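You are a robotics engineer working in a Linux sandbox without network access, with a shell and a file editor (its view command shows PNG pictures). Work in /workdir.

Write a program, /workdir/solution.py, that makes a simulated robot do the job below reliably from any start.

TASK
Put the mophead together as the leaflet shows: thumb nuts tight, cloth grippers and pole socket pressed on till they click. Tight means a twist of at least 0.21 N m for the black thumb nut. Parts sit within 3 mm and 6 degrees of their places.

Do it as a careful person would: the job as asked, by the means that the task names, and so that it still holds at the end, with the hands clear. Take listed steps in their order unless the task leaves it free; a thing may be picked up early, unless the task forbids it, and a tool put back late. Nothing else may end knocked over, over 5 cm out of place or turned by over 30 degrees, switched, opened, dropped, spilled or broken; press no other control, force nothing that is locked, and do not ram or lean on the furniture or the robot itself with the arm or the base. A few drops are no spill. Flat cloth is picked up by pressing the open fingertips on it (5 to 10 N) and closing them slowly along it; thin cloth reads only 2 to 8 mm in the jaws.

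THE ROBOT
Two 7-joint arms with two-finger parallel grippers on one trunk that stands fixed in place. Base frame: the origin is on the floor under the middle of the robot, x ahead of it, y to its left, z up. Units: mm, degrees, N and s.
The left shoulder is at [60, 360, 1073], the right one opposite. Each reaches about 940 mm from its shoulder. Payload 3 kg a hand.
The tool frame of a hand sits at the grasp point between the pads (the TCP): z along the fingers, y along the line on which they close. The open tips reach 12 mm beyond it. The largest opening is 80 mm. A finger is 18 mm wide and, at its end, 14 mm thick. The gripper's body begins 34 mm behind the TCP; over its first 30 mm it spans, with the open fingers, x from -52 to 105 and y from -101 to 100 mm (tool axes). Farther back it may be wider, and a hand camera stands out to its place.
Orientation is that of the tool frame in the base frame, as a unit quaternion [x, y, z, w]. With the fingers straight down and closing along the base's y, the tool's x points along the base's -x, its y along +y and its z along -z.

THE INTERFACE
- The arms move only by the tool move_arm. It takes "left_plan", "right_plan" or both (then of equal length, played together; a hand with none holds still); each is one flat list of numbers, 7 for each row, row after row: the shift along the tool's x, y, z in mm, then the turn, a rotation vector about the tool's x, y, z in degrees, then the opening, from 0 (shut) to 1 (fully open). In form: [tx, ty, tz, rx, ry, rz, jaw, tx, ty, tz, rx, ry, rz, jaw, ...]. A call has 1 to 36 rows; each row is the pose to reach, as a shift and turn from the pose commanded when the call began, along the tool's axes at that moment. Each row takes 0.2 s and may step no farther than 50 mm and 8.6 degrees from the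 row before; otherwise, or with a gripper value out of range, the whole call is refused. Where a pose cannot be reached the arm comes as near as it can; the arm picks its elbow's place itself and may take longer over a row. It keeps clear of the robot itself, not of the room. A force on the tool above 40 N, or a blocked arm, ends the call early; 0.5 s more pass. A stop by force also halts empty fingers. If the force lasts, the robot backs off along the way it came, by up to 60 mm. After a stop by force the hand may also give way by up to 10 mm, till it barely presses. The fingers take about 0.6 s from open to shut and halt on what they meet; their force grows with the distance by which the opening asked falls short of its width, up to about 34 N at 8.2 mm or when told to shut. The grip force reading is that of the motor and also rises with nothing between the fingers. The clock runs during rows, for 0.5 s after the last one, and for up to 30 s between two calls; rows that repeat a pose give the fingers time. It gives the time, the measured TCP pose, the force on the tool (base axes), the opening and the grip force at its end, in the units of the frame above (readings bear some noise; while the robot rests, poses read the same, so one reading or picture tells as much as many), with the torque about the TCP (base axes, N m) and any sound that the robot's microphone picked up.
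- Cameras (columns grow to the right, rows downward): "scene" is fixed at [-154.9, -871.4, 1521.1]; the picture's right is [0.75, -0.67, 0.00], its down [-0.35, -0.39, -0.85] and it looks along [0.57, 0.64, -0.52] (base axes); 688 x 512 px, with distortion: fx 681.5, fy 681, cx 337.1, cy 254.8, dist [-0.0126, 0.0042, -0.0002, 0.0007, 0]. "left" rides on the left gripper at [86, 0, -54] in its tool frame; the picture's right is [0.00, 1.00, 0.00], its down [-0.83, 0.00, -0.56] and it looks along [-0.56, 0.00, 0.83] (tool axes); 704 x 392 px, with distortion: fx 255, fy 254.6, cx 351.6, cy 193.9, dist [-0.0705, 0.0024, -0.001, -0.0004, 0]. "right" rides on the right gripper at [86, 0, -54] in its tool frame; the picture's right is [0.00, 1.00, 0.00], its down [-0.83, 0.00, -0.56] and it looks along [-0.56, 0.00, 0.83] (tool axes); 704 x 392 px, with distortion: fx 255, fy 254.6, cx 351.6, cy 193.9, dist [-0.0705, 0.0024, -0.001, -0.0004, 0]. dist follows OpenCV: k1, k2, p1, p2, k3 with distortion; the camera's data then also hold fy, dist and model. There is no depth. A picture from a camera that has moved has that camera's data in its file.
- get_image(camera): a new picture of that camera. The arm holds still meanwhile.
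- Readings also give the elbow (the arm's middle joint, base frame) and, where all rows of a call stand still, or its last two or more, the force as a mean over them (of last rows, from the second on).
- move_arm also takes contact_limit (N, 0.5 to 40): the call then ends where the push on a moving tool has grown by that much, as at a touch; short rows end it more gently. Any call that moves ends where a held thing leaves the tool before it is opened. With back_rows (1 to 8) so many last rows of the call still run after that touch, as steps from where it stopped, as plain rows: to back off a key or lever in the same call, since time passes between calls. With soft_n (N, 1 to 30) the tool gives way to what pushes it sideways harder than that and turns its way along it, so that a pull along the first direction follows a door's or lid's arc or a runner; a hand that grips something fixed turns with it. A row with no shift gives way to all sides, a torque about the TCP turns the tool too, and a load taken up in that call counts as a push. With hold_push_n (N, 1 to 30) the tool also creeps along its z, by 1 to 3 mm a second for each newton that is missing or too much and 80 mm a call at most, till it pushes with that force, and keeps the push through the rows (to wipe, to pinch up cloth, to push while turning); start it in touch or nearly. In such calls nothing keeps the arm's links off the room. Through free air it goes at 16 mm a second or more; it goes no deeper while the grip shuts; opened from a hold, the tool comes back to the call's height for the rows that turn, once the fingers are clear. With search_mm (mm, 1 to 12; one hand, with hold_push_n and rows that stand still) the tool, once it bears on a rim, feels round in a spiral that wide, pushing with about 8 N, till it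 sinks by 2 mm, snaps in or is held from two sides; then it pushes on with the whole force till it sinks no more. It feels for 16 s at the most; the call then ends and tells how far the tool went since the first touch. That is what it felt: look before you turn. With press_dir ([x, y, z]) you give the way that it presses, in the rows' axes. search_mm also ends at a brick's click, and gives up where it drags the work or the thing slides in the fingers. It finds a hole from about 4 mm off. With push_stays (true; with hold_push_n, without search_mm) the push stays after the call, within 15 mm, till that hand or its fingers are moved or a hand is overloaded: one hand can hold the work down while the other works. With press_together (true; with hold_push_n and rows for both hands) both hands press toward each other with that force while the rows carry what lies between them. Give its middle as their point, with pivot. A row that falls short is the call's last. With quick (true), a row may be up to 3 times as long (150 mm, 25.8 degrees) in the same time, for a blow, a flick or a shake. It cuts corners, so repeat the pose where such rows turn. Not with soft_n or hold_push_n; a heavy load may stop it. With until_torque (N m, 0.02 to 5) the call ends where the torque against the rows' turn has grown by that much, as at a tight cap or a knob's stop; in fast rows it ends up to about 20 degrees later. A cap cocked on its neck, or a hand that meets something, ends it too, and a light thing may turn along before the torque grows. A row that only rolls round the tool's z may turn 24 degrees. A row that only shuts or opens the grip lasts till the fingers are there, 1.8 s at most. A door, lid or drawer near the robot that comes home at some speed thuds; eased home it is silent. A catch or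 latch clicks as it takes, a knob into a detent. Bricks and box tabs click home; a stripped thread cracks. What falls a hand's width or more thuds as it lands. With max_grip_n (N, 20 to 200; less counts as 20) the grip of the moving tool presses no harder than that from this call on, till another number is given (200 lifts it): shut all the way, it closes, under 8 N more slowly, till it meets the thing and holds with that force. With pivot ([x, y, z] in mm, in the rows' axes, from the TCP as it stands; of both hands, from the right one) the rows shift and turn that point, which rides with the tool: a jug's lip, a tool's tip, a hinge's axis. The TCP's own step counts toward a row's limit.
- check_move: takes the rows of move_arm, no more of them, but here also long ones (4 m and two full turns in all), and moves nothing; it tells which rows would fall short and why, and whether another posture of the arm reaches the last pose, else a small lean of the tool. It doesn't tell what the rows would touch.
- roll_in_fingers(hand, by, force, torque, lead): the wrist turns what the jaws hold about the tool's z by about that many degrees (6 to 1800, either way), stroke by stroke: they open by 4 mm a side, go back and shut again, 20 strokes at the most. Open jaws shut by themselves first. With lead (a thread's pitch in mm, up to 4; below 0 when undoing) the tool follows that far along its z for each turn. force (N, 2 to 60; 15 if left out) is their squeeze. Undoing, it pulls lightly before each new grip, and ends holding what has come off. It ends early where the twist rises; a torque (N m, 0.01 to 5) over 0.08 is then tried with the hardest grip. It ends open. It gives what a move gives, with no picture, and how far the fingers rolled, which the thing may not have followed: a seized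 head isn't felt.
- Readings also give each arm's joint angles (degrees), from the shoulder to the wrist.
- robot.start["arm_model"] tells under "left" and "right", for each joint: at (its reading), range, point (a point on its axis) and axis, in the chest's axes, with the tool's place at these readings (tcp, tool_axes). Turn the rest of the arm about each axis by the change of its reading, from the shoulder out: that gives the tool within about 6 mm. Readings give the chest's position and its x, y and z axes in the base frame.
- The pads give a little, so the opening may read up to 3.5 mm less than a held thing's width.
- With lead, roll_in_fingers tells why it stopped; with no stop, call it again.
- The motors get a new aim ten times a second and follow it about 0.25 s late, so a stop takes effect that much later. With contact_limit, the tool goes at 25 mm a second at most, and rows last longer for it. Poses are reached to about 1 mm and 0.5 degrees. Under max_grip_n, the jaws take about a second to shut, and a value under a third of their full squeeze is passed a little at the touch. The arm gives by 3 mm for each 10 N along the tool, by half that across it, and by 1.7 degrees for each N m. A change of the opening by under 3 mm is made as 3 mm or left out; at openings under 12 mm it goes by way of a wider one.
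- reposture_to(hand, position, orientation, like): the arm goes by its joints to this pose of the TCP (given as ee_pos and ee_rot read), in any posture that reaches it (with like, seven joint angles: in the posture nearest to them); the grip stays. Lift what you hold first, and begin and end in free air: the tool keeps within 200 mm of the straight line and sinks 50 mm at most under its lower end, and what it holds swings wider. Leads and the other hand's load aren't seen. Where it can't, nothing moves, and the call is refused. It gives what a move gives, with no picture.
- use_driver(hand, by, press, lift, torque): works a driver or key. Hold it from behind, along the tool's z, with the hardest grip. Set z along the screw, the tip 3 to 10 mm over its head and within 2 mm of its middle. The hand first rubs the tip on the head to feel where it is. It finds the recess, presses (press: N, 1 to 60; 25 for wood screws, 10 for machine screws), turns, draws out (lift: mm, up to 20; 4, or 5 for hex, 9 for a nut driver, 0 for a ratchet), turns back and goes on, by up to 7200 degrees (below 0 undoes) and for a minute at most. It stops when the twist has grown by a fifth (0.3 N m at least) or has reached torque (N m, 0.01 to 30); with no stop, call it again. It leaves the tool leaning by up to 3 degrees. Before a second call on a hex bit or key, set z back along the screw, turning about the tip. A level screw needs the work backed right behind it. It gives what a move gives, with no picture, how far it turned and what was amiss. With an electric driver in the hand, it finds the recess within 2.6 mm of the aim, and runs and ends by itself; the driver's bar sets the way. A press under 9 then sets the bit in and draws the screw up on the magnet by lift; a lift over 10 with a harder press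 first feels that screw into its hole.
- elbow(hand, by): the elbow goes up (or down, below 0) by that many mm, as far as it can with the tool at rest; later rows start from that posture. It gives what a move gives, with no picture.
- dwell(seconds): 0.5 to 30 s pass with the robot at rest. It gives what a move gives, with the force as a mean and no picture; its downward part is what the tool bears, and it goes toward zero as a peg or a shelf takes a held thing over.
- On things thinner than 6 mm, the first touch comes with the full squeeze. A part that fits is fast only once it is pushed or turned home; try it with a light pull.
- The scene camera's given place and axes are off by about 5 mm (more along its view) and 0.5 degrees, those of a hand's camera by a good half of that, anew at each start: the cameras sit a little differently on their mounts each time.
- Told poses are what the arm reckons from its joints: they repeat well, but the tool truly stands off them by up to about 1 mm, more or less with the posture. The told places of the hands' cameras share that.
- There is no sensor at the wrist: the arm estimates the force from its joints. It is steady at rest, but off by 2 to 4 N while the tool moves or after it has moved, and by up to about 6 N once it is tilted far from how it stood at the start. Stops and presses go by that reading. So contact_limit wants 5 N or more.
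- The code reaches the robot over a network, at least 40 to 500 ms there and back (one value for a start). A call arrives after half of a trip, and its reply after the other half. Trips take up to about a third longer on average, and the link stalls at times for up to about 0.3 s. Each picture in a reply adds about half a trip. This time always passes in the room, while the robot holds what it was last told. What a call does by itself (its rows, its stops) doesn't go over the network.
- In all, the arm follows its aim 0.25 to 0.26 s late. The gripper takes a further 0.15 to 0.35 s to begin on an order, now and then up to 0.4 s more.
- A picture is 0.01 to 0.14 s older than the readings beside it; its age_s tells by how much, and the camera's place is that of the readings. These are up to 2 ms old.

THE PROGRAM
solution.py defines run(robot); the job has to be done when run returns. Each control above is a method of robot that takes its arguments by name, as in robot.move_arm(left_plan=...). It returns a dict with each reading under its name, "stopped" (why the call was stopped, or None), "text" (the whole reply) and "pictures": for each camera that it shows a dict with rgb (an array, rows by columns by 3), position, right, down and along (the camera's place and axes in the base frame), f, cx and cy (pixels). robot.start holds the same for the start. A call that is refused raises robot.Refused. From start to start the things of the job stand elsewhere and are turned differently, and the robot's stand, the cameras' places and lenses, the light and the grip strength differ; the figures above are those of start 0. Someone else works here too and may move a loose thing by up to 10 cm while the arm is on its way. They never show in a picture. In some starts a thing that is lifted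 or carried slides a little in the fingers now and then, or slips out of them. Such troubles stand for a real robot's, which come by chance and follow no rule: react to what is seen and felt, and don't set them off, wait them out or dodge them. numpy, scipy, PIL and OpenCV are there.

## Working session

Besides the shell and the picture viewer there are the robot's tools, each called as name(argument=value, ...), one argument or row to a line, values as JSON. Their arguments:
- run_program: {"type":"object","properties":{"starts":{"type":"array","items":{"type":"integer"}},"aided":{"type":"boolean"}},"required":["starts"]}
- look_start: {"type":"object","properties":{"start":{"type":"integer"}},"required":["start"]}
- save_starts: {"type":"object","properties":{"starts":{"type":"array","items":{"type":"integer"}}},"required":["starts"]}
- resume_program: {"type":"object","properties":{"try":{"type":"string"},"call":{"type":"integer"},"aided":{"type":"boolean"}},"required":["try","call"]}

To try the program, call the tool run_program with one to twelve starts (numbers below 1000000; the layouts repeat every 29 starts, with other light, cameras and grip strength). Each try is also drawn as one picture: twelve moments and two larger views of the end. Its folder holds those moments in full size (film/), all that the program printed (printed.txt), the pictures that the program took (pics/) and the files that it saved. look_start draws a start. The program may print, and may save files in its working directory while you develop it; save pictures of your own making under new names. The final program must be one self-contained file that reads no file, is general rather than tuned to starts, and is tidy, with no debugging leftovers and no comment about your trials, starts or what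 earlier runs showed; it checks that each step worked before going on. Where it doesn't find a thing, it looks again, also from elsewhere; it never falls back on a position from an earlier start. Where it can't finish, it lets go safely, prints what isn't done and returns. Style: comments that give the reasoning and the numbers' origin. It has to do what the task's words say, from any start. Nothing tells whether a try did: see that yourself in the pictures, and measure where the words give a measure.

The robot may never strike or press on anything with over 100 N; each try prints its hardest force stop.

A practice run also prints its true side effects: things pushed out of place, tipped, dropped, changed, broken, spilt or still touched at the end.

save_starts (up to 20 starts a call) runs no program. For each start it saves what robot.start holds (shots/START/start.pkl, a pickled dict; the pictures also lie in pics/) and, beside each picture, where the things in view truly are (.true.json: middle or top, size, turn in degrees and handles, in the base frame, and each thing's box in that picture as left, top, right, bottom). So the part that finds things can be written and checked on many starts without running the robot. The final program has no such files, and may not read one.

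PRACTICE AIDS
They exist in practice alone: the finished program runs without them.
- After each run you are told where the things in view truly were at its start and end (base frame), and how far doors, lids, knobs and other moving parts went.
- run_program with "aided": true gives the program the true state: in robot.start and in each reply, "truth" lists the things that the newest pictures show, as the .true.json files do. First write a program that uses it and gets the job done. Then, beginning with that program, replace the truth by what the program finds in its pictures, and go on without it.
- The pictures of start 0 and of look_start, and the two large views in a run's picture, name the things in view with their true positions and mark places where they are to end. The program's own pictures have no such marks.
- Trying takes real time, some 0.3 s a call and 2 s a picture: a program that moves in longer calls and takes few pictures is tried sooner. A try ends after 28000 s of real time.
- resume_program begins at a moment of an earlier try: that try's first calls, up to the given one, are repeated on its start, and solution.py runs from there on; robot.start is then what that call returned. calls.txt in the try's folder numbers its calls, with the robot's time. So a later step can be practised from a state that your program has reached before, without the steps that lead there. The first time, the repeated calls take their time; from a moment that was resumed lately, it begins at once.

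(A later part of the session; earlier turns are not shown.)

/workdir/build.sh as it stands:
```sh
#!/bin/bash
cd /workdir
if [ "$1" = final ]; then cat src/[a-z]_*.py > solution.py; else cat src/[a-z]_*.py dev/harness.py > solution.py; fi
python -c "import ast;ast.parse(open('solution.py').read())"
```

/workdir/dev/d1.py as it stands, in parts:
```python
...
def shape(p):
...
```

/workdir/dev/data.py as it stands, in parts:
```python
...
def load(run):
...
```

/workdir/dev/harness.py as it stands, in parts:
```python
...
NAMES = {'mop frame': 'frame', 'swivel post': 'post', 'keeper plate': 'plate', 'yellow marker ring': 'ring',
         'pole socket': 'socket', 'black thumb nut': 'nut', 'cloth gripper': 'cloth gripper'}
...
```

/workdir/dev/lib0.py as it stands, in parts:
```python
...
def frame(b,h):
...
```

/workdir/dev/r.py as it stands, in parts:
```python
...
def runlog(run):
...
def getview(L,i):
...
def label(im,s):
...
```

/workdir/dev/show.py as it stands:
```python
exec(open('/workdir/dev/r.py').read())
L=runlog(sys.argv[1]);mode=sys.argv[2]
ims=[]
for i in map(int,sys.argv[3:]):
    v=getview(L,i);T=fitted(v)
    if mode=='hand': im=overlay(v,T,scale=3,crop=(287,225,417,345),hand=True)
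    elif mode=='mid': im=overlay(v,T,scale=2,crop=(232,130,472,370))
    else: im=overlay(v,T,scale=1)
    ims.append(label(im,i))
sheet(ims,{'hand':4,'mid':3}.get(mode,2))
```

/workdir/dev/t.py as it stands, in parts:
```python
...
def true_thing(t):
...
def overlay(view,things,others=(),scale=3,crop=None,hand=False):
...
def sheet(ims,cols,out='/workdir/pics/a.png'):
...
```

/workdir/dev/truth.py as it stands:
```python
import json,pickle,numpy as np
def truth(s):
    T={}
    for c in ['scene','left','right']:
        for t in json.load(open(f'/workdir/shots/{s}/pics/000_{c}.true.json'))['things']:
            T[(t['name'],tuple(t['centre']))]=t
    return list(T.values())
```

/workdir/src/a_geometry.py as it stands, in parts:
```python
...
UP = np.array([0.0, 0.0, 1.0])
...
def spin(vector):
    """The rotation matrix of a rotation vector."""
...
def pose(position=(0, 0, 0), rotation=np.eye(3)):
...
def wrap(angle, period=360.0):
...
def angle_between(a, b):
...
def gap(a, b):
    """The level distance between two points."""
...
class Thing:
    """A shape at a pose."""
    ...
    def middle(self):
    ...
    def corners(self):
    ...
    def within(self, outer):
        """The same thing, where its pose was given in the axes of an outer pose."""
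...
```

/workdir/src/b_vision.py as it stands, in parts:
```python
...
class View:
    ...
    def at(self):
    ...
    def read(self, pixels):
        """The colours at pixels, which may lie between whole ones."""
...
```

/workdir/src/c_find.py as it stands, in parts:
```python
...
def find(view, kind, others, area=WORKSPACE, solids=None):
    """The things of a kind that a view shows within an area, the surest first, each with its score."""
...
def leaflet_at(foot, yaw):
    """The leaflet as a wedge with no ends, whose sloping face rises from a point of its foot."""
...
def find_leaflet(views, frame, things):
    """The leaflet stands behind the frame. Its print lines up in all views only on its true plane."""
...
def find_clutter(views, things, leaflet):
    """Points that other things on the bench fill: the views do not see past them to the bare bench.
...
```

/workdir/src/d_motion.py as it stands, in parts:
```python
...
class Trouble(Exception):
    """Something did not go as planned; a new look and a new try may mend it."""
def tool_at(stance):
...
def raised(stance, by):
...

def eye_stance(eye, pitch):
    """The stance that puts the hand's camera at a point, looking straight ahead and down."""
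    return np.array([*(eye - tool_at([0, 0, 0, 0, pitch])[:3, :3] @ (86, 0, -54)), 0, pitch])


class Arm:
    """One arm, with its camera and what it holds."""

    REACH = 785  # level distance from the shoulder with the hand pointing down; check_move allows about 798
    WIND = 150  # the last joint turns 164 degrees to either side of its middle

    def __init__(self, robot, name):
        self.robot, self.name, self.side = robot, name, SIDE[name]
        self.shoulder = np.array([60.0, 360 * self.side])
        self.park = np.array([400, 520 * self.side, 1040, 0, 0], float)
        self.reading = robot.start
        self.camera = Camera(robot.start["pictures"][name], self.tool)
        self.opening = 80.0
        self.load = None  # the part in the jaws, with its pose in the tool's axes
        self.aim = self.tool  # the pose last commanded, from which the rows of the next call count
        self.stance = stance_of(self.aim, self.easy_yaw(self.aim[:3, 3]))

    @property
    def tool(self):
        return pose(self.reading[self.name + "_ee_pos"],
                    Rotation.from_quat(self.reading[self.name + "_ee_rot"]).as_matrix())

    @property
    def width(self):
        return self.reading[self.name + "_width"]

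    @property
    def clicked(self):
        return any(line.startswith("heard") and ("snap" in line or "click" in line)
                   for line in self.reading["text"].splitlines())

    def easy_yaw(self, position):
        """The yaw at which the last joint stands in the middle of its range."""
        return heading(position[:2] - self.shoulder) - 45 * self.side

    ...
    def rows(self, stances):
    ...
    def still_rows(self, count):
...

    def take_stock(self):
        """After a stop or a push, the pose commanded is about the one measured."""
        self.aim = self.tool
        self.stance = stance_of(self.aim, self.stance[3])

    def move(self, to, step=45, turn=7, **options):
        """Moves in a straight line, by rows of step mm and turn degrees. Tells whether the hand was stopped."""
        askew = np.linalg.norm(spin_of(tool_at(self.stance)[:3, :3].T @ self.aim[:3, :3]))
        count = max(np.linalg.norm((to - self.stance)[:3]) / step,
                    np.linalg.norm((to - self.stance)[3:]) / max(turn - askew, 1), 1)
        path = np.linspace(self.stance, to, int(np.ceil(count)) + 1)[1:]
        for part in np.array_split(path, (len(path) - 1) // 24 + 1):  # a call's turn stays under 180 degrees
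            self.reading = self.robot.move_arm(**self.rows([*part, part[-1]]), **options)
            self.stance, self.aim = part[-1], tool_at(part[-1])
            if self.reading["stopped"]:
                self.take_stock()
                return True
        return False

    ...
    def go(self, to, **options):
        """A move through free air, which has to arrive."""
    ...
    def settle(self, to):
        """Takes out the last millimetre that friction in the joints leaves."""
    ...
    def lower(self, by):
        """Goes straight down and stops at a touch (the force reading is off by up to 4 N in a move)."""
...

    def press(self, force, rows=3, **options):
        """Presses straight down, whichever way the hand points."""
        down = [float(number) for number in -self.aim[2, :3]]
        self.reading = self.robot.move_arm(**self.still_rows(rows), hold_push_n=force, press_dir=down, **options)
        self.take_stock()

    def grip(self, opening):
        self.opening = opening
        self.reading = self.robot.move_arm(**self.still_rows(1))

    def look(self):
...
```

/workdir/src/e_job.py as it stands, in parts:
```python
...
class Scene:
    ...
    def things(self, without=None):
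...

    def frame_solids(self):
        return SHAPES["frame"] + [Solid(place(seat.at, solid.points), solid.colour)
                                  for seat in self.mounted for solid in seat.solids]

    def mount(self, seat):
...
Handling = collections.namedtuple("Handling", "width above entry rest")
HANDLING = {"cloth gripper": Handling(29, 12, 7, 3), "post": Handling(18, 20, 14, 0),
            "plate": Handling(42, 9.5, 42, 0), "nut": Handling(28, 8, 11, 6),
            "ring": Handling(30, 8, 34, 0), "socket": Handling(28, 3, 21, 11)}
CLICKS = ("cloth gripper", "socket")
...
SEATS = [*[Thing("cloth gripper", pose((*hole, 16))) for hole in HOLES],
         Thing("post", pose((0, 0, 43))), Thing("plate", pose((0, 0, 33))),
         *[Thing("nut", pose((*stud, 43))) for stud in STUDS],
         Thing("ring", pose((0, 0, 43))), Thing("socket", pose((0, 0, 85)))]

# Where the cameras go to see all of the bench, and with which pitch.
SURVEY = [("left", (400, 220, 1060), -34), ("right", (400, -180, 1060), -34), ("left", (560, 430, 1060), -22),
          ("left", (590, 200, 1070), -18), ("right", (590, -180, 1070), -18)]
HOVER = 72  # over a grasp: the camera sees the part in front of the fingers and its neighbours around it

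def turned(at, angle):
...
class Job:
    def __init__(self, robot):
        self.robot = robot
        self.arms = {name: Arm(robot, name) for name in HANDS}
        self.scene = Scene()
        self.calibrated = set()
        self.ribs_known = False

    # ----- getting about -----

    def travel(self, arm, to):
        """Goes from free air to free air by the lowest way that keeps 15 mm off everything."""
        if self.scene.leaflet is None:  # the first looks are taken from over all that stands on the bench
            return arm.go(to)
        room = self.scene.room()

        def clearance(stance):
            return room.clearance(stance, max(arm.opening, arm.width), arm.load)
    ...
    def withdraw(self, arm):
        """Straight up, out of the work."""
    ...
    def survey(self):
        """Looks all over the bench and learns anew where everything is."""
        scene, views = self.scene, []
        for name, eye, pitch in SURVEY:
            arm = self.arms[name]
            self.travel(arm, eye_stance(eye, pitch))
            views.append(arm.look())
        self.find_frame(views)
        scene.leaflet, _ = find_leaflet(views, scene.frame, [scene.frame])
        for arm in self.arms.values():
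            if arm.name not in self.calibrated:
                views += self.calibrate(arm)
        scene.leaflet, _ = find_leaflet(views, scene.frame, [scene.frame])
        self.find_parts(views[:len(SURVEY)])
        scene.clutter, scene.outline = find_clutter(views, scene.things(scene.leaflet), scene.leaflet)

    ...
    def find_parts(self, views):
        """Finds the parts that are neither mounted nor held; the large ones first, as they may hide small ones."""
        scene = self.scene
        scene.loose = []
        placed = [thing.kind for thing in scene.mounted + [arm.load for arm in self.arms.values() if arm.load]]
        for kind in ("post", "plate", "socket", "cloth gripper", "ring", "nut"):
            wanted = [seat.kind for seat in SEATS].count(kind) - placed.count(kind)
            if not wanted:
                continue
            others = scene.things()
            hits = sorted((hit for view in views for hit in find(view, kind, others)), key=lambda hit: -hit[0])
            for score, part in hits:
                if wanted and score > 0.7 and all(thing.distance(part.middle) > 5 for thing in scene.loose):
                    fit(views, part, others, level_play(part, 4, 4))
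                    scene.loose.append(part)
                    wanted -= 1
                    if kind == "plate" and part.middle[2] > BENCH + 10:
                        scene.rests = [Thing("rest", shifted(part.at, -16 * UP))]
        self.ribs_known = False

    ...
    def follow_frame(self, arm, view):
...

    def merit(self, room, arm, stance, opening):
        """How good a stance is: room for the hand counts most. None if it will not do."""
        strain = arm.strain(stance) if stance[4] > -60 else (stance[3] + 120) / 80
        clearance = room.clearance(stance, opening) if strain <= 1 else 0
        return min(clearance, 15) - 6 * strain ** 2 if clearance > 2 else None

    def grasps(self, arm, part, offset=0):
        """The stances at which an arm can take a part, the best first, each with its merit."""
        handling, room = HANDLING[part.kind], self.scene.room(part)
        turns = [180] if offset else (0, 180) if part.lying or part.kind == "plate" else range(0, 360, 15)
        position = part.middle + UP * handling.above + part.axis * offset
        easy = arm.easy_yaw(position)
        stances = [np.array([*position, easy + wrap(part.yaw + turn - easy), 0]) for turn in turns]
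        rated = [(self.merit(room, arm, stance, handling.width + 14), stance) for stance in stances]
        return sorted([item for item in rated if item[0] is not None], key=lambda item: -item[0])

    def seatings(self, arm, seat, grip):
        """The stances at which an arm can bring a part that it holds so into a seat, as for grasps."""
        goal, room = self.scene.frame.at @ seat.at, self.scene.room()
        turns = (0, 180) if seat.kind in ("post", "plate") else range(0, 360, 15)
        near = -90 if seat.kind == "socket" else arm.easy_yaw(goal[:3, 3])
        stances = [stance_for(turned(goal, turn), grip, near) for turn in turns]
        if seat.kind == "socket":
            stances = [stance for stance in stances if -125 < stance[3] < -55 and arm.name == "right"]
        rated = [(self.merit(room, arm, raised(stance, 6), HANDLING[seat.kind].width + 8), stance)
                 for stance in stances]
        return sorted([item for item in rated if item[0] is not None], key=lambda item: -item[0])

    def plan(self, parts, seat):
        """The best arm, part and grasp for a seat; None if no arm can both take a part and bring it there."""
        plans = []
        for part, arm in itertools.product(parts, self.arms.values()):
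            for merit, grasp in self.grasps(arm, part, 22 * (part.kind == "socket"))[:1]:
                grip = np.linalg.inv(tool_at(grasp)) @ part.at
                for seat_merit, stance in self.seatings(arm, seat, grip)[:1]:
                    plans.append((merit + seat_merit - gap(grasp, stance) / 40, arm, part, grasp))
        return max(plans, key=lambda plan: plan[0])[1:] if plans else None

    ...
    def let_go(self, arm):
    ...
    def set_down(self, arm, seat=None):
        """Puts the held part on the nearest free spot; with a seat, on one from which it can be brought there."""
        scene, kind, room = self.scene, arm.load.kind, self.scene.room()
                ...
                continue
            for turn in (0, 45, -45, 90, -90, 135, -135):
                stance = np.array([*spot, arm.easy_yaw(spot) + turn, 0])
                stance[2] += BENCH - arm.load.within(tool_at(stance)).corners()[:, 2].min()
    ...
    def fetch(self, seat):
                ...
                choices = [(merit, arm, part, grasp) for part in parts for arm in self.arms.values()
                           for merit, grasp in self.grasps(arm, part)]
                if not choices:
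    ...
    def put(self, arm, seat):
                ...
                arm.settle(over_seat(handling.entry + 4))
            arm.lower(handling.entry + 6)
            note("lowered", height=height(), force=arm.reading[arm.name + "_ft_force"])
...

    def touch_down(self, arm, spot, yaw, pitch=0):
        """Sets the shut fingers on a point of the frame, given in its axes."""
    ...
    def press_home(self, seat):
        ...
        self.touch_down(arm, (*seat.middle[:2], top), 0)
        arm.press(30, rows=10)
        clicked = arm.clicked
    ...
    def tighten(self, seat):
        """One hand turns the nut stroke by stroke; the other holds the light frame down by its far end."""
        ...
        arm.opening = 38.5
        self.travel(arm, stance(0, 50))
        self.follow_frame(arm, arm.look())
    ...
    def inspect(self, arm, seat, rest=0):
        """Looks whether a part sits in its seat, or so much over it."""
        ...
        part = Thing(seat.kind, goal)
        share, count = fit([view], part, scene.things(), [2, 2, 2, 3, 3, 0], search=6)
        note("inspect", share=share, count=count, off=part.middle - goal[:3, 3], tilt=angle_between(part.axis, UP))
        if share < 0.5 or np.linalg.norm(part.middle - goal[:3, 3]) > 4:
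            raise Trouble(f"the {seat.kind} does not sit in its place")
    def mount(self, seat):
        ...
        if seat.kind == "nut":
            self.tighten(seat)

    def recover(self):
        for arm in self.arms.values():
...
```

```bash
cd /workdir && cat > dev/u1.py <<'EOF'
exec(open('/workdir/dev/r.py').read())
for run,idx in (('019_start3',[0,1,2,3,4]),('019_start3',[44,45,46,47,48]),('019_start4',[0,1,2,3,4])):
    L=runlog(run)
    print(run,[ (i,e['by'][-1]) for i,e in enumerate(L['looks']) if e['by'][-1]=='survey'][:20])
    T=[t for e in L['looks'][:5] for t in e['truth'] if t['name']=='keeper plate'][0];print(T['centre'],T['yaw'])
    last=getview(L,len(L['looks'])-1)
    ims=[]
    for i in idx:
        v=getview(L,i)
        others=[t for t in last.things if t.kind in('frame',)]
        if i<10: others=[Thing('frame',others[0].at)]
        hits=find(v,'plate',others)
        print(i,[(round(s,2),t.middle.round(),round(t.yaw)) for s,t in hits[:3]])
        ims.append(label(overlay(v,[t for s,t in hits[:1]],others,scale=1),i))
    sheet(ims,2,f'/workdir/pics/{run}_{idx[0]}.png')
EOF
OMP_NUM_THREADS=1 python dev/u1.py; grep -v "^   \[" runs/019_start4/printed.txt | cut -c1-200
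```

```text
019_start3 [(0, 'survey'), (1, 'survey'), (2, 'survey'), (3, 'survey'), (4, 'survey'), (44, 'survey'), (45, 'survey'), (46, 'survey'), (47, 'survey'), (48, 'survey'), (49, 'survey'), (50, 'survey'), (51, 'survey'), (52, 'survey'), (53, 'survey'), (54, 'survey'), (55, 'survey'), (56, 'survey'), (57, 'survey'), (58, 'survey')]
[479.0, -18.0, 756.0] -90.0
0 [(1.0, array([481., -18., 756.]), 91), (0.24, array([480.,  54., 756.]), 91), (0.11, array([498., -89., 756.]), 129)]
1 [(0.98, array([479., -17., 756.]), 91), (0.19, array([479.,  55., 756.]), 90), (0.15, array([434., -72., 756.]), 12)]
2 [(0.45, array([481.,  24., 756.]), 90), (0.28, array([481., -38., 756.]), 90), (0.24, array([778., 160., 756.]), 125)]
3 [(0.85, array([481., -17., 756.]), 91), (0.28, array([ 849., -184.,  756.]), 95), (0.25, array([ 859., -296.,  756.]), 115)]
4 [(0.84, array([478., -18., 756.]), 91), (0.31, array([ 844., -109.,  756.]), 95), (0.25, array([771., -89., 756.]), 91)]
019_start3 [(0, 'survey'), (1, 'survey'), (2, 'survey'), (3, 'survey'), (4, 'survey'), (44, 'survey'), (45, 'survey'), (46, 'survey'), (47, 'survey'), (48, 'survey'), (49, 'survey'), (50, 'survey'), (51, 'survey'), (52, 'survey'), (53, 'survey'), (54, 'survey'), (55, 'survey'), (56, 'survey'), (57, 'survey'), (58, 'survey')]
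[479.0, -18.0, 756.0] -90.0
44 [(0.99, array([480., -17., 756.]), 91), (0.06, array([503., -80., 756.]), 135), (0.05, array([499.,  46., 756.]), 47)]
45 [(0.98, array([479., -17., 756.]), 91), (0.24, array([480., -90., 756.]), 90), (0.07, array([484.,  39., 756.]), 53)]
46 [(0.46, array([481.,  25., 756.]), 90), (0.26, array([481., -42., 756.]), 89), (0.22, array([791., 448., 756.]), 5)]
47 [(0.88, array([481., -18., 756.]), 91), (0.26, array([ 858., -325.,  756.]), 122), (0.24, array([ 846., -170.,  756.]), 91)]
48 [(0.87, array([478., -18., 756.]), 91), (0.31, array([749.,  46., 756.]), 73), (0.27, array([806., -22., 756.]), 19)]
019_start4 [(0, 'survey'), (1, 'survey'), (2, 'survey'), (3, 'survey'), (4, 'survey'), (15, 'survey'), (16, 'survey'), (17, 'survey'), (18, 'survey'), (19, 'survey'), (55, 'survey'), (56, 'survey'), (57, 'survey'), (58, 'survey'), (59, 'survey'), (60, 'survey'), (61, 'survey'), (62, 'survey'), (63, 'survey'), (64, 'survey')]
[400.0, 38.0, 756.0] -88.0
0 [(0.99, array([400.,  38., 756.]), 93), (0.32, array([402., -17., 756.]), 92), (0.17, array([397., 110., 756.]), 92)]
1 [(0.99, array([400.,  39., 756.]), 93), (0.2, array([396., 111., 756.]), 93), (0.15, array([403., -34., 756.]), 93)]
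2 [(1.0, array([401.,  38., 756.]), 93), (0.39, array([ 871., -172.,  756.]), -1), (0.32, array([ 751., -100.,  756.]), 123)]
3 [(0.38, array([ 762., -151.,  756.]), 90), (0.27, array([ 857., -374.,  756.]), 126), (0.25, array([ 809., -308.,  756.]), 126)]
4 [(0.35, array([836., 120., 756.]), 70), (0.32, array([782., 356., 756.]), 75), (0.29, array([753., 301., 756.]), 56)]
cloth gripper: the jaws closed to 0.0 mm on the cloth gripper
plate: no loose plate is to be seen
plate: no loose plate is to be seen
plate: no loose plate is to be seen
gave up
END calls 231 time 386.0 cpu 56 looks 70
```

```bash
cd /workdir && head -8 runs/019_start4/printed.txt | cut -c1-200; python dev/show.py 019_start4 full 13 14 ; python - <<'EOF'
exec(open('/workdir/dev/r.py').read())
L=runlog('019_start4')
for i in (0,12,13,14,15,16):
    e=L['looks'][i]
    print(i,e['call'],e['by'],e['tool'][:3,3],[(t['centre']) for t in e['truth'] if t['name']=='cloth gripper'])
EOF
sed -n 28,42p runs/019_start4/calls.txt | cut -c1-200
```

```text
   [19 t=31] calibrate kind=frame look=8 share=0.94 n=3180 moved=[0.2 1.1 0. ] err=[-0.3 -0.4  0. ]
   [28 t=49] calibrate kind=frame look=12 share=0.93 n=3062 moved=[0.6 0.2 0. ] err=[ 0.3 -0.2  0. ]
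   [30 t=65] locate kind=cloth gripper look=13 share=0.88 n=68 moved=[-0.2  0.6  0. ] err=[-0.1 -0.5  0. ]
cloth gripper: the jaws closed to 0.0 mm on the cloth gripper
   [51 t=110] locate kind=cloth gripper look=20 share=1.00 n=70 moved=[ 0.4 -0.6  0. ] err=[0.5 0.  0. ]
   [57 t=118] true_grip kind=cloth gripper look=22 grip=[-0.2  0.  11.9] d=[-0.7  0.5 -0.4] tilt=0 dyaw=0 w=26.00
   [63 t=126] true_grip kind=cloth gripper look=23 grip=[-0.2  0.  11.9] d=[-0.5  0.4 -0.5] tilt=0 dyaw=0 w=26.00
   [63 t=126] follow_frame kind=frame look=23 share=0.83 n=634 moved=[0.5 0.3 0. ] err=[-0.5  0.1  0. ]
0 2 ['run', 'run', 'survey'] [441.5 219.4 966.6] [[430.0, 356.0, 748.0], [629.0, 230.0, 748.0], [529.0, 214.0, 748.0], [328.0, -1.0, 748.0]]
12 28 ['run', 'survey', 'calibrate'] [577.5  34.1 845.5] [[430.0, 356.0, 748.0], [629.0, 230.0, 748.0], [529.0, 214.0, 748.0], [328.0, -1.0, 748.0]]
13 30 ['fetch', 'approach', 'locate'] [328.5  -2.9 832.5] [[430.0, 356.0, 748.0], [629.0, 230.0, 748.0], [529.0, 214.0, 748.0], [328.0, -1.0, 748.0]]
14 36 ['mount', 'fetch', 'approach'] [328.8  -1.  759.1] [[430.0, 356.0, 748.0], [629.0, 230.0, 748.0], [529.0, 214.0, 748.0], [318.0, 53.0, 748.0]]
15 40 ['run', 'run', 'survey'] [440.8 219.6 966.5] [[430.0, 356.0, 748.0], [629.0, 230.0, 748.0], [529.0, 214.0, 748.0], [318.0, 53.0, 748.0]]
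16 42 ['run', 'run', 'survey'] [ 441.  -180.7  967.1] [[430.0, 356.0, 748.0], [629.0, 230.0, 748.0], [529.0, 214.0, 748.0], [318.0, 53.0, 748.0]]
28 49.1 s get_image
29 64.7 s move_arm
30 65.0 s get_image
31 66.4 s move_arm
32 68.6 s move_arm
33 69.8 s move_arm
34 71.0 s move_arm
35 72.3 s move_arm
36 72.6 s get_image
37 74.3 s move_arm
38 75.8 s move_arm
39 78.2 s move_arm
40 78.5 s get_image
41 82.5 s move_arm
42 82.8 s get_image
```

View /workdir/pics/a.png

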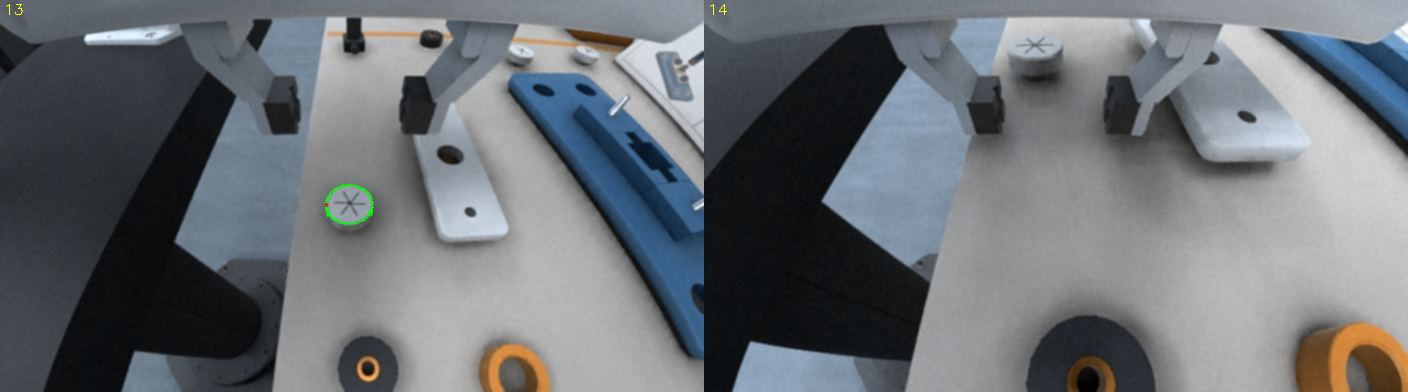

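```bash
cd /workdir && sed -n '/def tighten/,/def inspect/p' runs/018_start0/solution.py; grep -n "stroke" runs/018_start0/printed.txt | cut -c1-170 | head -50
```

```text
    def tighten(self, seat):
        """One hand turns the nut stroke by stroke; the other holds the light frame down by its far end."""
        scene = self.scene
        inward = heading(scene.frame.at[:3, :3] @ -seat.middle)
        arm = self.arms["right" if inward > 0 else "left"]
        helper = self.arms[OTHER[arm.name]]
        self.touch_down(helper, (-124 * np.sign(seat.middle[0]), 0, 14.7), wrap(inward + 180), 8)
        helper.press(15, rows=6, push_stays=True)

        def stance(turn, height=0):
            return np.array([*place(scene.frame.at, seat.middle + UP * (9 + height)), inward + turn, 0])

        arm.opening = 38.5
        self.travel(arm, stance(60, 50))
        self.follow_frame(arm, arm.look())
        arm.go(stance(60, 22))
        if arm.move(stance(60), step=5, contact_limit=8):
            raise Trouble("the hand met something on its way down to the nut")
        stops = 0
        for stroke in range(36):
            arm.settle(stance(60))
            arm.grip(0)
            if abs(arm.width - 27) > 3:
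                raise Trouble(f"the jaws closed to {arm.width} mm on the nut")
            stopped = arm.move(arm.stance - (0, 0, 0, 120, 0), turn=4 if stops else 8, until_torque=0.3)
            swept = inward + 60 - arm.stance[3]
            if stopped:
                note("stroke", n=stroke, swept=swept, moment=arm.reading[arm.name + "_moment"], text=extra(arm))
            stops = stops + 1 if stopped and (swept < 35 or not stops) else int(stopped)
            arm.grip(38.5)
            if stops == 2:
                break
            arm.go(stance(60), turn=8)
        self.withdraw(arm)
        helper.go(raised(helper.stance, 30))
        self.withdraw(helper)
        if stops < 2:
            raise Trouble("the nut does not get tight")
        return arm

    def inspect(self, arm, seat, rest=0):
115:   [329 t=490] stroke n=5 swept=120.00 moment=[-0.26, 0.38, 0.12] text=['stopped in row 16 (right hand): the torque grew by the amount asked; the commanded pose is no
116:   [414 t=664] stroke n=17 swept=111.21 moment=[-0.22, -0.04, -0.22] text=['stopped in row 15 (right hand): the torque grew by the amount asked; the commanded pose is
117:   [419 t=672] stroke n=18 swept=3.07 moment=[-0.06, 0.11, -0.21] text=['stopped in row 3 (right hand): the torque grew by the amount asked; the commanded pose is now
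135:   [537 t=872] stroke n=10 swept=21.48 moment=[0.0, 0.13, 0.06] text=['stopped in row 4 (left hand): the torque grew by the amount asked; the commanded pose is now th
136:   [541 t=877] stroke n=11 swept=10.98 moment=[0.01, 0.24, -0.06] text=['stopped in row 4 (left hand): the torque grew by the amount asked; the commanded pose is now 
```

```bash
cd /workdir && cat >> dev/r.py <<'EOF'
class FakeRobot:
    def __init__(s,start): s.start=pickle.load(open(f'/workdir/shots/{start%29}/start.pkl','rb'))
def replay_survey(run,start,idx=range(13),n=5):
    L=runlog(run);V=[getview(L,i) for i in idx]
    job=Job(FakeRobot(start));sc=job.scene
    fr=[f for f in L['fits'] if f['by']=='calibrate'][-1];sc.frame=Thing('frame',fr['at'].copy())
    sc.leaflet,_=find_leaflet(V,sc.frame,[sc.frame])
    job.find_parts(V[:n])
    sc.clutter,sc.outline=find_clutter(V,sc.things(sc.leaflet),sc.leaflet)
    return job,V,L
def topview(job,L=None,S=.9):
    sc=job.scene
    im=np.full((int(720*S),int(1060*S),3),40,np.uint8)
    P=lambda p:(int((580-p[1])*S),int((900-p[0])*S))
    cv2.polylines(im,[np.array([P(p) for p in sc.outline[:,0]])],True,(120,120,120))
    for p in sc.clutter[np.argsort(sc.clutter[:,2])]:
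        h=(p[2]-740)/130;cv2.circle(im,P(p),3,(int(255*(1-h)),int(255*(1-abs(2*h-1))),int(255*h)),-1)
    for t in sc.things():
        c=t.corners();c=c[c[:,2]<870] if t.kind=='leaflet' else c
        cv2.polylines(im,[cv2.convexHull(np.array([P(p) for p in c]))],True,(255,255,255))
    if L:
        for t in {(t['name'],tuple(t['centre'])):t for e in L['looks'][:13] for t in e['truth']}.values():
            if t['name'] not in NAMES: cv2.circle(im,P(t['centre']),4,(255,0,255),-1);cv2.putText(im,t['name'][:12],P(t['centre']),0,.4,(255,255,255))
    return im
EOF
cat > dev/u2.py <<'EOF'
exec(open('/workdir/dev/r.py').read())
job,V,L=replay_survey('019_start2',2)
a=topview(job,L,.8)
sheet([a,overlay(V[2],[],scale=1)],2)
job,V,L=replay_survey('019_start1',1)
b=topview(job,L,.8)
sheet([cv2.imread('/workdir/pics/a.png'),np.hstack([b,cv2.copyMakeBorder(overlay(V[4],[],scale=1),0,b.shape[0]-392,0,0,0)])],1)
EOF
OMP_NUM_THREADS=1 python dev/u2.py
```

```text
(no output)
```

View /workdir/pics/a.png

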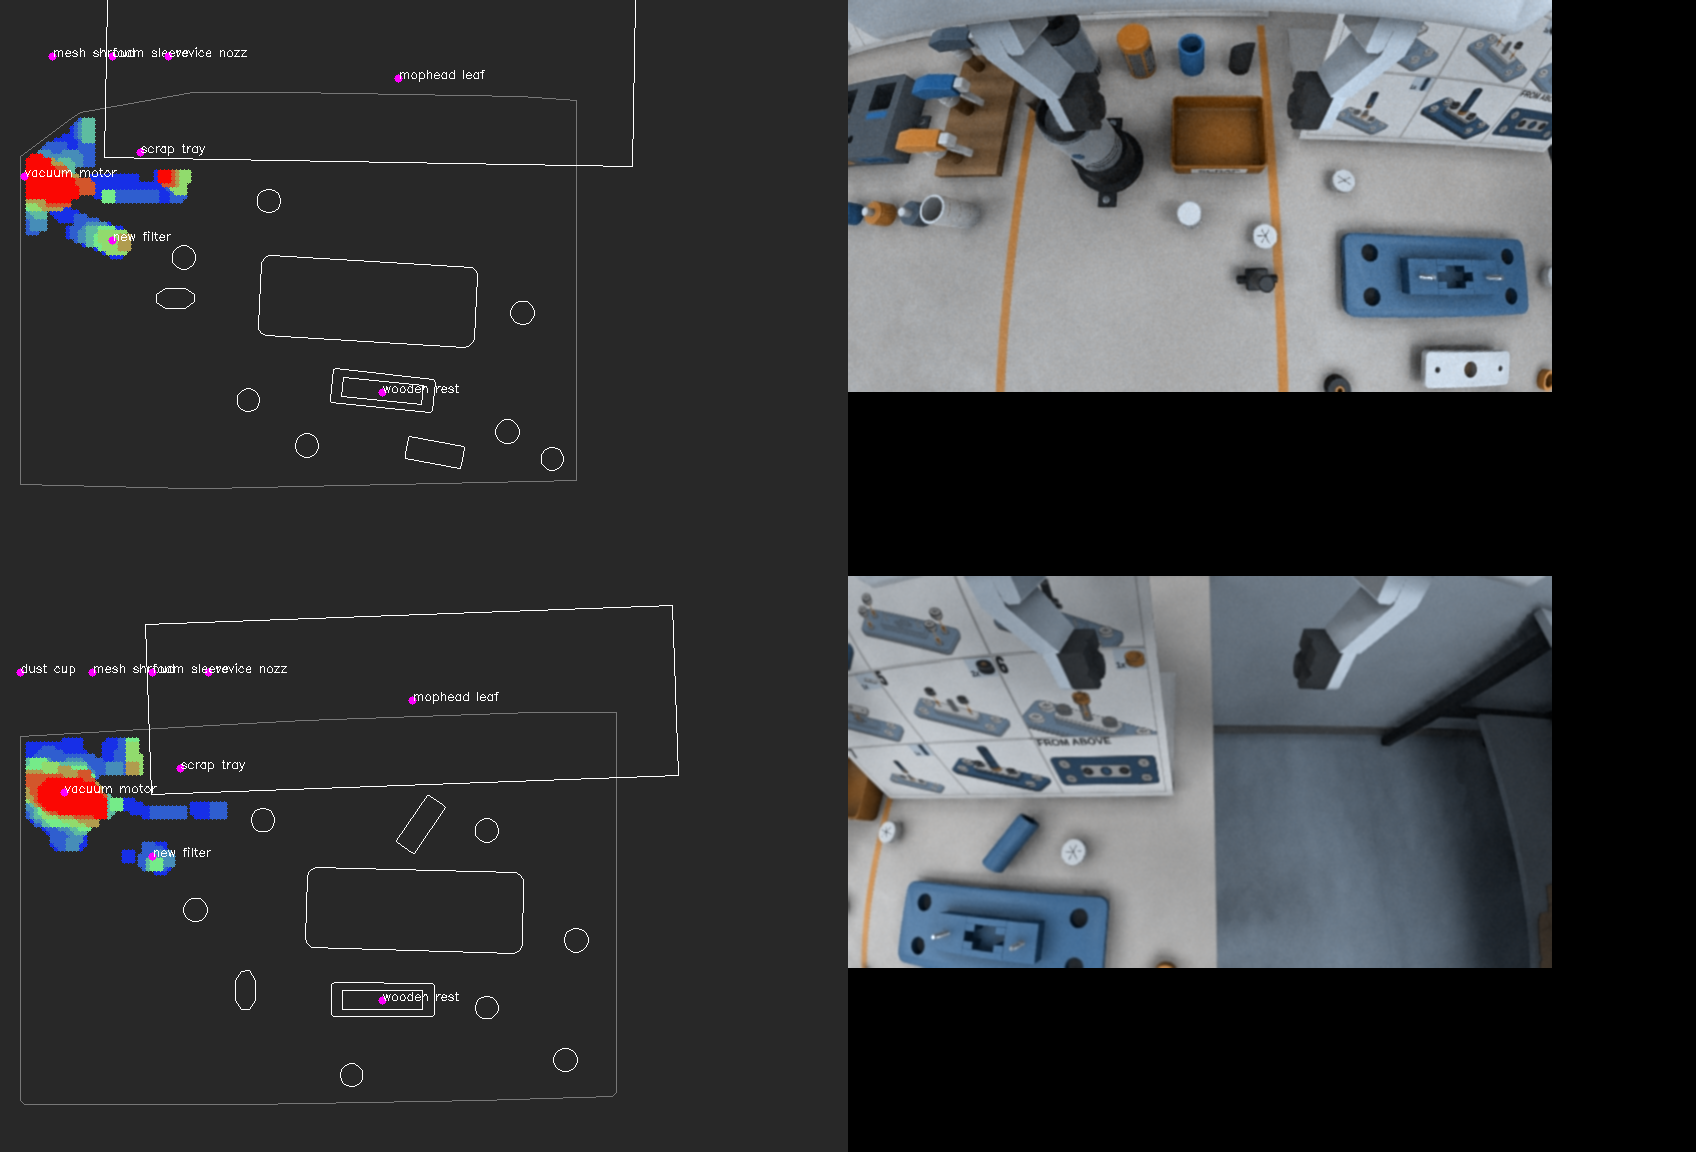

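```bash
cd /workdir && cp -r src src_019 && python - <<'EOF'
import re
p='src/d_motion.py';s=open(p).read()
s=s[:s.index('def eye_stance')]+s[s.index('class Arm:'):]
s=s.replace('''        self.aim = self.tool  # the pose last commanded, from which the rows of the next call count
''','''        self.clicked = False  # a click was heard in one of its moves
        self.aim = self.tool  # the pose last commanded, from which the rows of the next call count
''')
s=s[:s.index('    @property\n    def clicked')]+'''    @property
    def twist(self):
        return self.reading[self.name + "_moment"][2]

'''+s[s.index('    def easy_yaw'):]
s=s.replace('''    def take_stock(self):''','''    def order(self, rows, **options):
        try:
            self.reading = self.robot.move_arm(**rows, **options)
        except self.robot.Refused as refusal:
            raise Trouble(f"the {self.name} arm refused a move: {refusal}") from refusal
        heard = " ".join(line for line in self.reading["text"].splitlines() if line.startswith("heard"))
        self.clicked |= "snap" in heard or "click" in heard

    def take_stock(self):''')
s=s.replace('''            self.reading = self.robot.move_arm(**self.rows([*part, part[-1]]), **options)
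''','''            self.order(self.rows([*part, part[-1]]), **options)
''')
s=s.replace('''    def press(self, force, rows=3, **options):
        """Presses straight down, whichever way the hand points."""
''','''    def push(self, by, force):
        """Pushes straight down, so slowly that a part that snaps in is not run hard into its stop."""
        return self.move(raised(self.stance, -by), step=1, contact_limit=force)

    def press(self, force, rows=3, **options):
        """Keeps a force straight down, whichever way the hand points."""
''')
s=s.replace('''        self.reading = self.robot.move_arm(**self.still_rows(rows), hold_push_n=force, press_dir=down, **options)
''','''        self.order(self.still_rows(rows), hold_push_n=force, press_dir=down, **options)
''')
s=s.replace('''        self.reading = self.robot.move_arm(**self.still_rows(1))
''','''        self.order(self.still_rows(1))

    def rest(self):
        """Stands still for a moment, which gives the force and the twist as a mean."""
        self.order(self.still_rows(4))
''')
open(p,'w').write(s)

p='src/e_job.py';s=open(p).read()
s=s.replace('Handling(29, 12, 7, 3)','Handling(29, 12, 7, 1.5)')
s=s[:s.index('# Where the cameras go')]+'''# The stances from which the cameras see all of the bench, about 330 mm under them.
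SURVEY = [("left", (440, 220, 967, 0, -34)), ("right", (440, -180, 967, 0, -34)), ("left", (620, 430, 978, 0, -22)),
          ("left", (640, 380, 980, -150, 0)), ("left", (655, 200, 992, 0, -18)), ("right", (655, -180, 992, 0, -18))]
'''+s[s.index('HOVER = 72'):]
s=s.replace('''        self.ribs_known = False

    # ----- getting''','''
    # ----- getting''').replace('''        self.ribs_known = False
''','')
s=s.replace('''        for name, eye, pitch in SURVEY:
            arm = self.arms[name]
            self.travel(arm, eye_stance(eye, pitch))
''','''        for name, stance in SURVEY:
            arm = self.arms[name]
            self.travel(arm, np.array(stance, float))
''')
s=s.replace('''        scene.loose = []
''','''        scene.loose, scene.rests = [], []
''')
a=s.index('    def merit(');b=s.index('    def seatings(')
s=s[:a]+'''    def merit(self, room, arm, stance, opening):
        """How good a stance is: room for the hand counts most. None if it will not do."""
        strain = arm.strain(stance) if stance[4] > -60 else (stance[3] + 120) / 80
        clearance = room.clearance(stance, opening) if strain <= 1 else 0
        return min(clearance, 15) - 6 * strain ** 2 if clearance > 2 else None

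    def grasps(self, arm, part, for_seat):
        """The stances at which an arm can take a part, the best first, each with its merit.

        The hand leans, or takes a long part off its middle, where a neighbour leaves no room otherwise.
        """
        handling, room = HANDLING[part.kind], self.scene.room(part)
        turns, offsets, pitches = range(0, 360, 15), [0], (0, 15, -15, -30)
        if part.kind == "plate":
            turns, offsets = (0, 180), (0, 25, -25, 50, -50)
        elif part.lying:
            turns, offsets = (0, 180), (0, 20, -20)
        if part.kind == "socket" and for_seat:  # by its ribbed end, and with the camera on that side
            turns, offsets, pitches = [180], [22], [0]
        rated = []
        for turn, offset, pitch in itertools.product(turns, offsets, pitches):
            # The pads hold by the point 8 mm past the TCP; in a lean, their corners reach lower.
            height = handling.above - 8 + 9 * abs(np.sin(np.radians(pitch)))
            point = part.middle + UP * height + spin(UP * part.yaw)[:, 0] * offset
            easy = arm.easy_yaw(point)
            stance = np.array([*point, easy + wrap(part.yaw + turn - easy), pitch])
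            stance[:3] -= 8 * tool_at(stance)[:3, 2]
            merit = self.merit(room, arm, stance, handling.width + 14)
            if merit is not None:
                rated.append((merit - abs(pitch) / 2.5 - abs(offset) / 8, stance))
        return sorted(rated, key=lambda item: -item[0])

'''+s[b:]
s=s.replace('''            for merit, grasp in self.grasps(arm, part, 22 * (part.kind == "socket"))[:1]:
                grip = np.linalg.inv(tool_at(grasp)) @ part.at
                for seat_merit, stance in self.seatings(arm, seat, grip)[:1]:
                    plans.append((merit + seat_merit - gap(grasp, stance) / 40, arm, part, grasp))
''','''            for merit, grasp in self.grasps(arm, part, True)[:8 if part.kind in ("post", "plate") else 1]:
                grip = np.linalg.inv(tool_at(grasp)) @ part.at
                for seat_merit, stance in self.seatings(arm, seat, grip)[:1]:
                    plans.append((merit + seat_merit - gap(grasp, stance) / 40, arm, part, grasp))
''')
s=s.replace('self.grasps(arm, part)]','self.grasps(arm, part, False)]')
s=s.replace('stance = np.array([*spot, arm.easy_yaw(spot) + turn, 0])','stance = np.array([*spot, arm.easy_yaw(spot) + turn, arm.stance[4]])')
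a=s.index('            arm.lower(handling.entry + 6)');b=s.index('    def touch_down(')
s=s[:a]+'''            arm.clicked = False
            arm.lower(handling.entry + 6)
            if height() > handling.rest + 2.5:
                arm.press(8, search_mm=3)
            if seat.kind in CLICKS and not arm.clicked and height() < handling.rest + 2.5:
                arm.push(height() + 12, 28)
            if arm.clicked or height() < handling.rest + 2.5:
                self.let_go(arm)
                self.withdraw(arm)
                return arm.clicked
            arm.go(raised(arm.stance, handling.entry + 25 - height()))
        raise Trouble(f"the {seat.kind} does not go into its place")

'''+s[b:]
a=s.index('        arm.press(30, rows=10)');b=s.index('    def tighten(')
s=s[:a]+'''        arm.clicked = False
        arm.push(16, 30)
        self.withdraw(arm)
        return arm.clicked

'''+s[b:]
a=s.index('        self.travel(arm, stance(0, 50))');b=s.index('    def inspect(')
s=s[:a]+'''        self.travel(arm, stance(60, 50))
        self.follow_frame(arm, arm.look())
        arm.go(stance(60, 22))
        if arm.move(stance(60), step=5, contact_limit=8):
            raise Trouble("the hand met something on its way down to the nut")
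        for stroke in range(22):
            arm.go(stance(60), turn=8)
            arm.settle(stance(60))
            arm.grip(0)
            if abs(arm.width - 27) > 3:
                raise Trouble(f"the jaws closed to {arm.width} mm on the nut")
            arm.go(arm.stance - (0, 0, 0, 120, 0), turn=8)
            arm.rest()
            arm.grip(38.5)
            arm.rest()
        self.withdraw(arm)
        helper.go(raised(helper.stance, 30))
        self.withdraw(helper)
        return arm

'''+s[b:]
s=s.replace('''[2, 2, 2, 3, 3, 0], search=6)
        note("inspect", share=share, count=count, off=part.middle - goal[:3, 3], tilt=angle_between(part.axis, UP))
''','''[0.3, 0.3, 3, 2, 2, 0], search=6)
''')
s=s.replace('''            self.tighten(seat)

''','''            self.inspect(self.tighten(seat), seat)

''')
s=s.replace('''share, count = fit([view], part, scene.things(), [0.3''','''bare = Thing("frame", scene.frame.at, scene.frame_solids(seat))
        share, count = fit([view], part, [bare, *scene.things(scene.frame)], [0.3''')
s=s.replace('''    def frame_solids(self):''','''    def frame_solids(self, without=None):''').replace('for seat in self.mounted for solid in seat.solids]','for seat in self.mounted if seat is not without for solid in seat.solids]')
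s=s.replace('''                self.withdraw(arm)

    def run(self):''','''                self.withdraw(arm)
            self.travel(arm, arm.park)

    def run(self):''')
open(p,'w').write(s)
EOF
cat > dev/harness.py <<'EOF'


# ===== development harness =====
import pickle, time, traceback
np.set_printoptions(precision=1, suppress=True, linewidth=220)
LOG = dict(looks=[], fits=[], calls=[])
DEV = dict(calls=0, truth=[], time=0, job=None)
NOTES = []
TRUE_LOAD = True
NAMES = {'mop frame': 'frame', 'swivel post': 'post', 'keeper plate': 'plate', 'yellow marker ring': 'ring',
         'pole socket': 'socket', 'black thumb nut': 'nut', 'cloth gripper': 'cloth gripper'}


def fmt(v):
    if isinstance(v, (float, np.floating)): return f"{v:.2f}"
    return str(v)


def note(tag, **kw):
    NOTES.append(f"[{DEV['calls']} t={DEV['time']:.0f}] {tag} " + " ".join(f"{k}={fmt(v)}" for k, v in kw.items()))


_print = print
def print(*a, **k):
    note('PRINT', text=a)
    _print(f"[{DEV['calls']}]", *a, **k)


class Proxy:
    def __init__(self, robot):
        self._r, self.start, self.Refused = robot, robot.start, robot.Refused

    def __getattr__(self, name):
        f = getattr(self._r, name)

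        def call(**kw):
            DEV['calls'] += 1
            r = f(**kw)
            DEV['time'] = r.get('time', DEV['time'])
            if name == 'get_image': DEV['truth'] = r.get('truth', [])
            by = [x.name for x in traceback.extract_stack()[:-1] if x.name not in ('order', 'run', '<module>', 'wrapper', 'look')][-4:]
            hand = kw.get('camera') or ('left' if 'left_plan' in kw else 'right')
            LOG['calls'].append(dict(n=DEV['calls'], name=name, by=by, hand=hand, opts={k: v for k, v in kw.items() if 'plan' not in k},
                                     r={k: v for k, v in r.items() if k not in ('pictures', 'truth', 'text')},
                                     text=[l for l in r['text'].split('\n') if not l.startswith(('time', 'left', 'right', 'chest'))]))
            heard = [l for l in r['text'].split('\n') if l.startswith('heard')]
            if heard: note('sound', heard=heard, by=by)
            if r.get('stopped') and 'as was asked' not in r['stopped'] and 'amount asked' not in r['stopped']:
                note('stopped', why=r['stopped'][:150], by=by)
            if name == 'move_arm' and ({'lower', 'push', 'press'} & set(by)):
                arm = DEV['job'].arms[hand]
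                z = r[hand + '_ee_pos'][2]
                if arm.load: z = arm.load.within(pose(r[hand + '_ee_pos'], Rotation.from_quat(r[hand + '_ee_rot']).as_matrix())).middle[2]
                note('touch', by=by[-3:], hand=hand, z=z, force=r[hand + '_ft_force'], stopped=bool(r['stopped']), w=r[hand + '_width'],
                     went=[l[-22:] for l in r['text'].split('\n') if 'first touch' in l])
            return r
        return call


def dump(t):
    return None if t is None else (t.kind, t.at.copy())


_look = Arm.look
def look(self):
    v = _look(self)
    sc = DEV['job'].scene
    v.number = len(LOG['looks'])
    v.truth = DEV['truth']
    LOG['looks'].append(dict(call=DEV['calls'], hand=self.name, width=self.width, tool=self.tool, seat=self.camera.seat,
                             error=self.camera.error.copy(), load=dump(self.load), truth=DEV['truth'],
                             things=[dump(t) for t in sc.things()], mounted=[dump(t) for t in sc.mounted],
                             by=[f.name for f in traceback.extract_stack()[-4:-1]]))
    return v
Arm.look = look

_fit = fit
def fit(views, thing, others, play, *a, **kw):
    before = thing.at.copy()
    share, count = _fit(views, thing, others, play, *a, **kw)
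    by = traceback.extract_stack()[-2].name
    if by not in ('find',):
        v = views[-1]
        T = [t for t in v.truth if NAMES.get(t['name']) == thing.kind]
        t = min(T, key=lambda t: gap(t['centre'], thing.middle)) if T else None
        LOG['fits'].append(dict(by=by, look=v.number, kind=thing.kind, before=before, at=thing.at.copy(), share=share,
                                count=count, truth=t, tool=v.tool))
        err = thing.middle - t['centre'] + UP * 24 * (thing.kind == 'frame') if t else None
        note(by, kind=thing.kind, look=v.number, share=share, n=count, at=thing.middle, moved=thing.middle - before[:3, 3], err=err)
    return share, count

_bore = bore_radius
def bore_radius(view, socket):
    r = _bore(view, socket)
    note('bore', r=r)
    return r

_approach = Job.approach
def approach(self, arm, part, grasp):
    note('PLAN', kind=part.kind, hand=arm.name, grasp=grasp, offset=gap(grasp, part.middle), clearance=self.scene.room(part).clearance(grasp, HANDLING[part.kind].width + 14))
    return _approach(self, arm, part, grasp)
Job.approach = approach

def follow_load(self, arm, view):
    part = arm.load.within(view.tool)
    T = [t for t in view.truth if NAMES.get(t['name']) == part.kind]
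    t = min(T, key=lambda t: np.linalg.norm(t['centre'] - part.middle))
    d = view.tool[:3, :3].T @ (t['centre'] - part.middle)
    note('true_grip', kind=part.kind, look=view.number, grip=arm.load.middle, d=d, tilt=t['tilt'], dyaw=wrap(t['yaw'] - part.yaw, 180) if part.kind in ('post', 'plate') else 0, w=arm.width)
    if np.linalg.norm(d) > 3.2: _print(f"[{DEV['calls']}] slid", part.kind, d, t['tilt'])
    if np.linalg.norm(d) > 2.2:
        d[1] = 0
        arm.load.at[:3, 3] += d
if TRUE_LOAD: Job.follow_load = follow_load


def run(robot):
    job = DEV['job'] = Job(Proxy(robot))
    t0 = time.process_time()
    try:
        job.run()
    except Exception:
        note('CRASH', text=traceback.format_exc())
        _print(traceback.format_exc()[-500:])
    _print('END calls', DEV['calls'], 'time', DEV['time'], 'cpu', round(time.process_time() - t0), 'looks', len(LOG['looks']))
    pickle.dump(LOG, open('log.pkl', 'wb'))
    open('notes.txt', 'w').write('\n'.join(NOTES) + '\n')
EOF
./build.sh; grep -n "note(\|extra(" src/*.py
cat > dev/u3.py <<'EOF'
# offline planning on all layouts with the true places
exec(open('/workdir/dev/r.py').read())
exec(open('/workdir/dev/truth.py').read())
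for s in range(29):
    T=truth(s);job=Job(FakeRobot(s));sc=job.scene
    P=[true_thing(t) for t in T if t['name'] in NAMES]
    fr=[p for p in P if p.kind=='frame']
    if not fr: print(s,'no frame');continue
    sc.frame=fr[0];sc.frame.at=turned(sc.frame.at,180*(sc.frame.yaw<0));sc.loose=[p for p in P if p.kind!='frame']
    lf=[t for t in T if 'leaflet' in t['name']][0]
    sc.leaflet=leaflet_at((lf['centre'][0]-108,sc.frame.middle[1],740),0)
    C=[np.zeros((0,3))]
    for t in T:
        r={'new filter':(18,812),'vacuum motor unit':(45,870),'scrap tray':(60,780)}.get(t['name'])
        if r: C+=[np.array([(t['centre'][0]+a,t['centre'][1]+b,z) for a in range(-r[0],r[0]+1,5) for b in range(-r[0],r[0]+1,5) if a*a+b*b<=r[0]**2 for z in range(750,r[1]+1,10)])]
    sc.clutter=np.concatenate(C);out=[];t0=time.time()
    for seat in SEATS:
        parts=[p for p in sc.loose if p.kind==seat.kind]
        if not parts: out.append('?');sc.mount(seat);continue
        plan=job.plan(parts,seat);tag=''
        if plan is None:
            ch=[(m,a,p,g) for p in parts for a in job.arms.values() for m,g in job.grasps(a,p,False)]
            if not ch: out.append(seat.kind+'!!!');sc.loose.remove(parts[0]);sc.mount(seat);continue
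            plan=max(ch,key=lambda c:c[0])[1:];tag='R'
        arm,part,g=plan;c=sc.room(part).clearance(g,HANDLING[part.kind].width+14)
        out.append(f"{seat.kind[:2]}{tag}{arm.name[0]}"+(f" p{g[4]:.0f}" if g[4] else '')+(f" o{gap(g,part.middle):.0f}" if gap(g,part.middle)>6 and (seat.kind!='socket' or tag) else '')+(f" c{c:.0f}" if c<8 else ''))
        sc.loose.remove(part);sc.mount(seat)
    print(s,sc.frame.middle[:2],'|'.join(out),round(time.time()-t0))
EOF
OMP_NUM_THREADS=1 python dev/u3.py
```

```text
0 [603. -53.] clr|clr|cll|cll|pol|plr o25|nur|nur|rir|sor 6
1 [483.  62.] clr|clr|cll|cll|pol|pll o25|nul|nul|rir|soRr p-15 c6 5
2 [524. 119.] clr|cll|cll|cll p-15 c6|pol|pll o25|nul|nul|ril|sor 5
3 [590.   5.] clr|clr|cll|cll|pol|plr o25|nur|nul|rir|soRr o20 c4 6
4 [558.  35.] clr|cll|cll|cll|pol|pll|nur|nul|ril|sor 5Traceback (most recent call last):
  File "/workdir/dev/u3.py", line 10, in <module>
    lf=[t for t in T if 'leaflet' in t['name']][0]
       ~~~~~~~~~~~~~~~~~~~~~~~~~~~~~~~~~~~~~~~~^^^
IndexError: list index out of range
```

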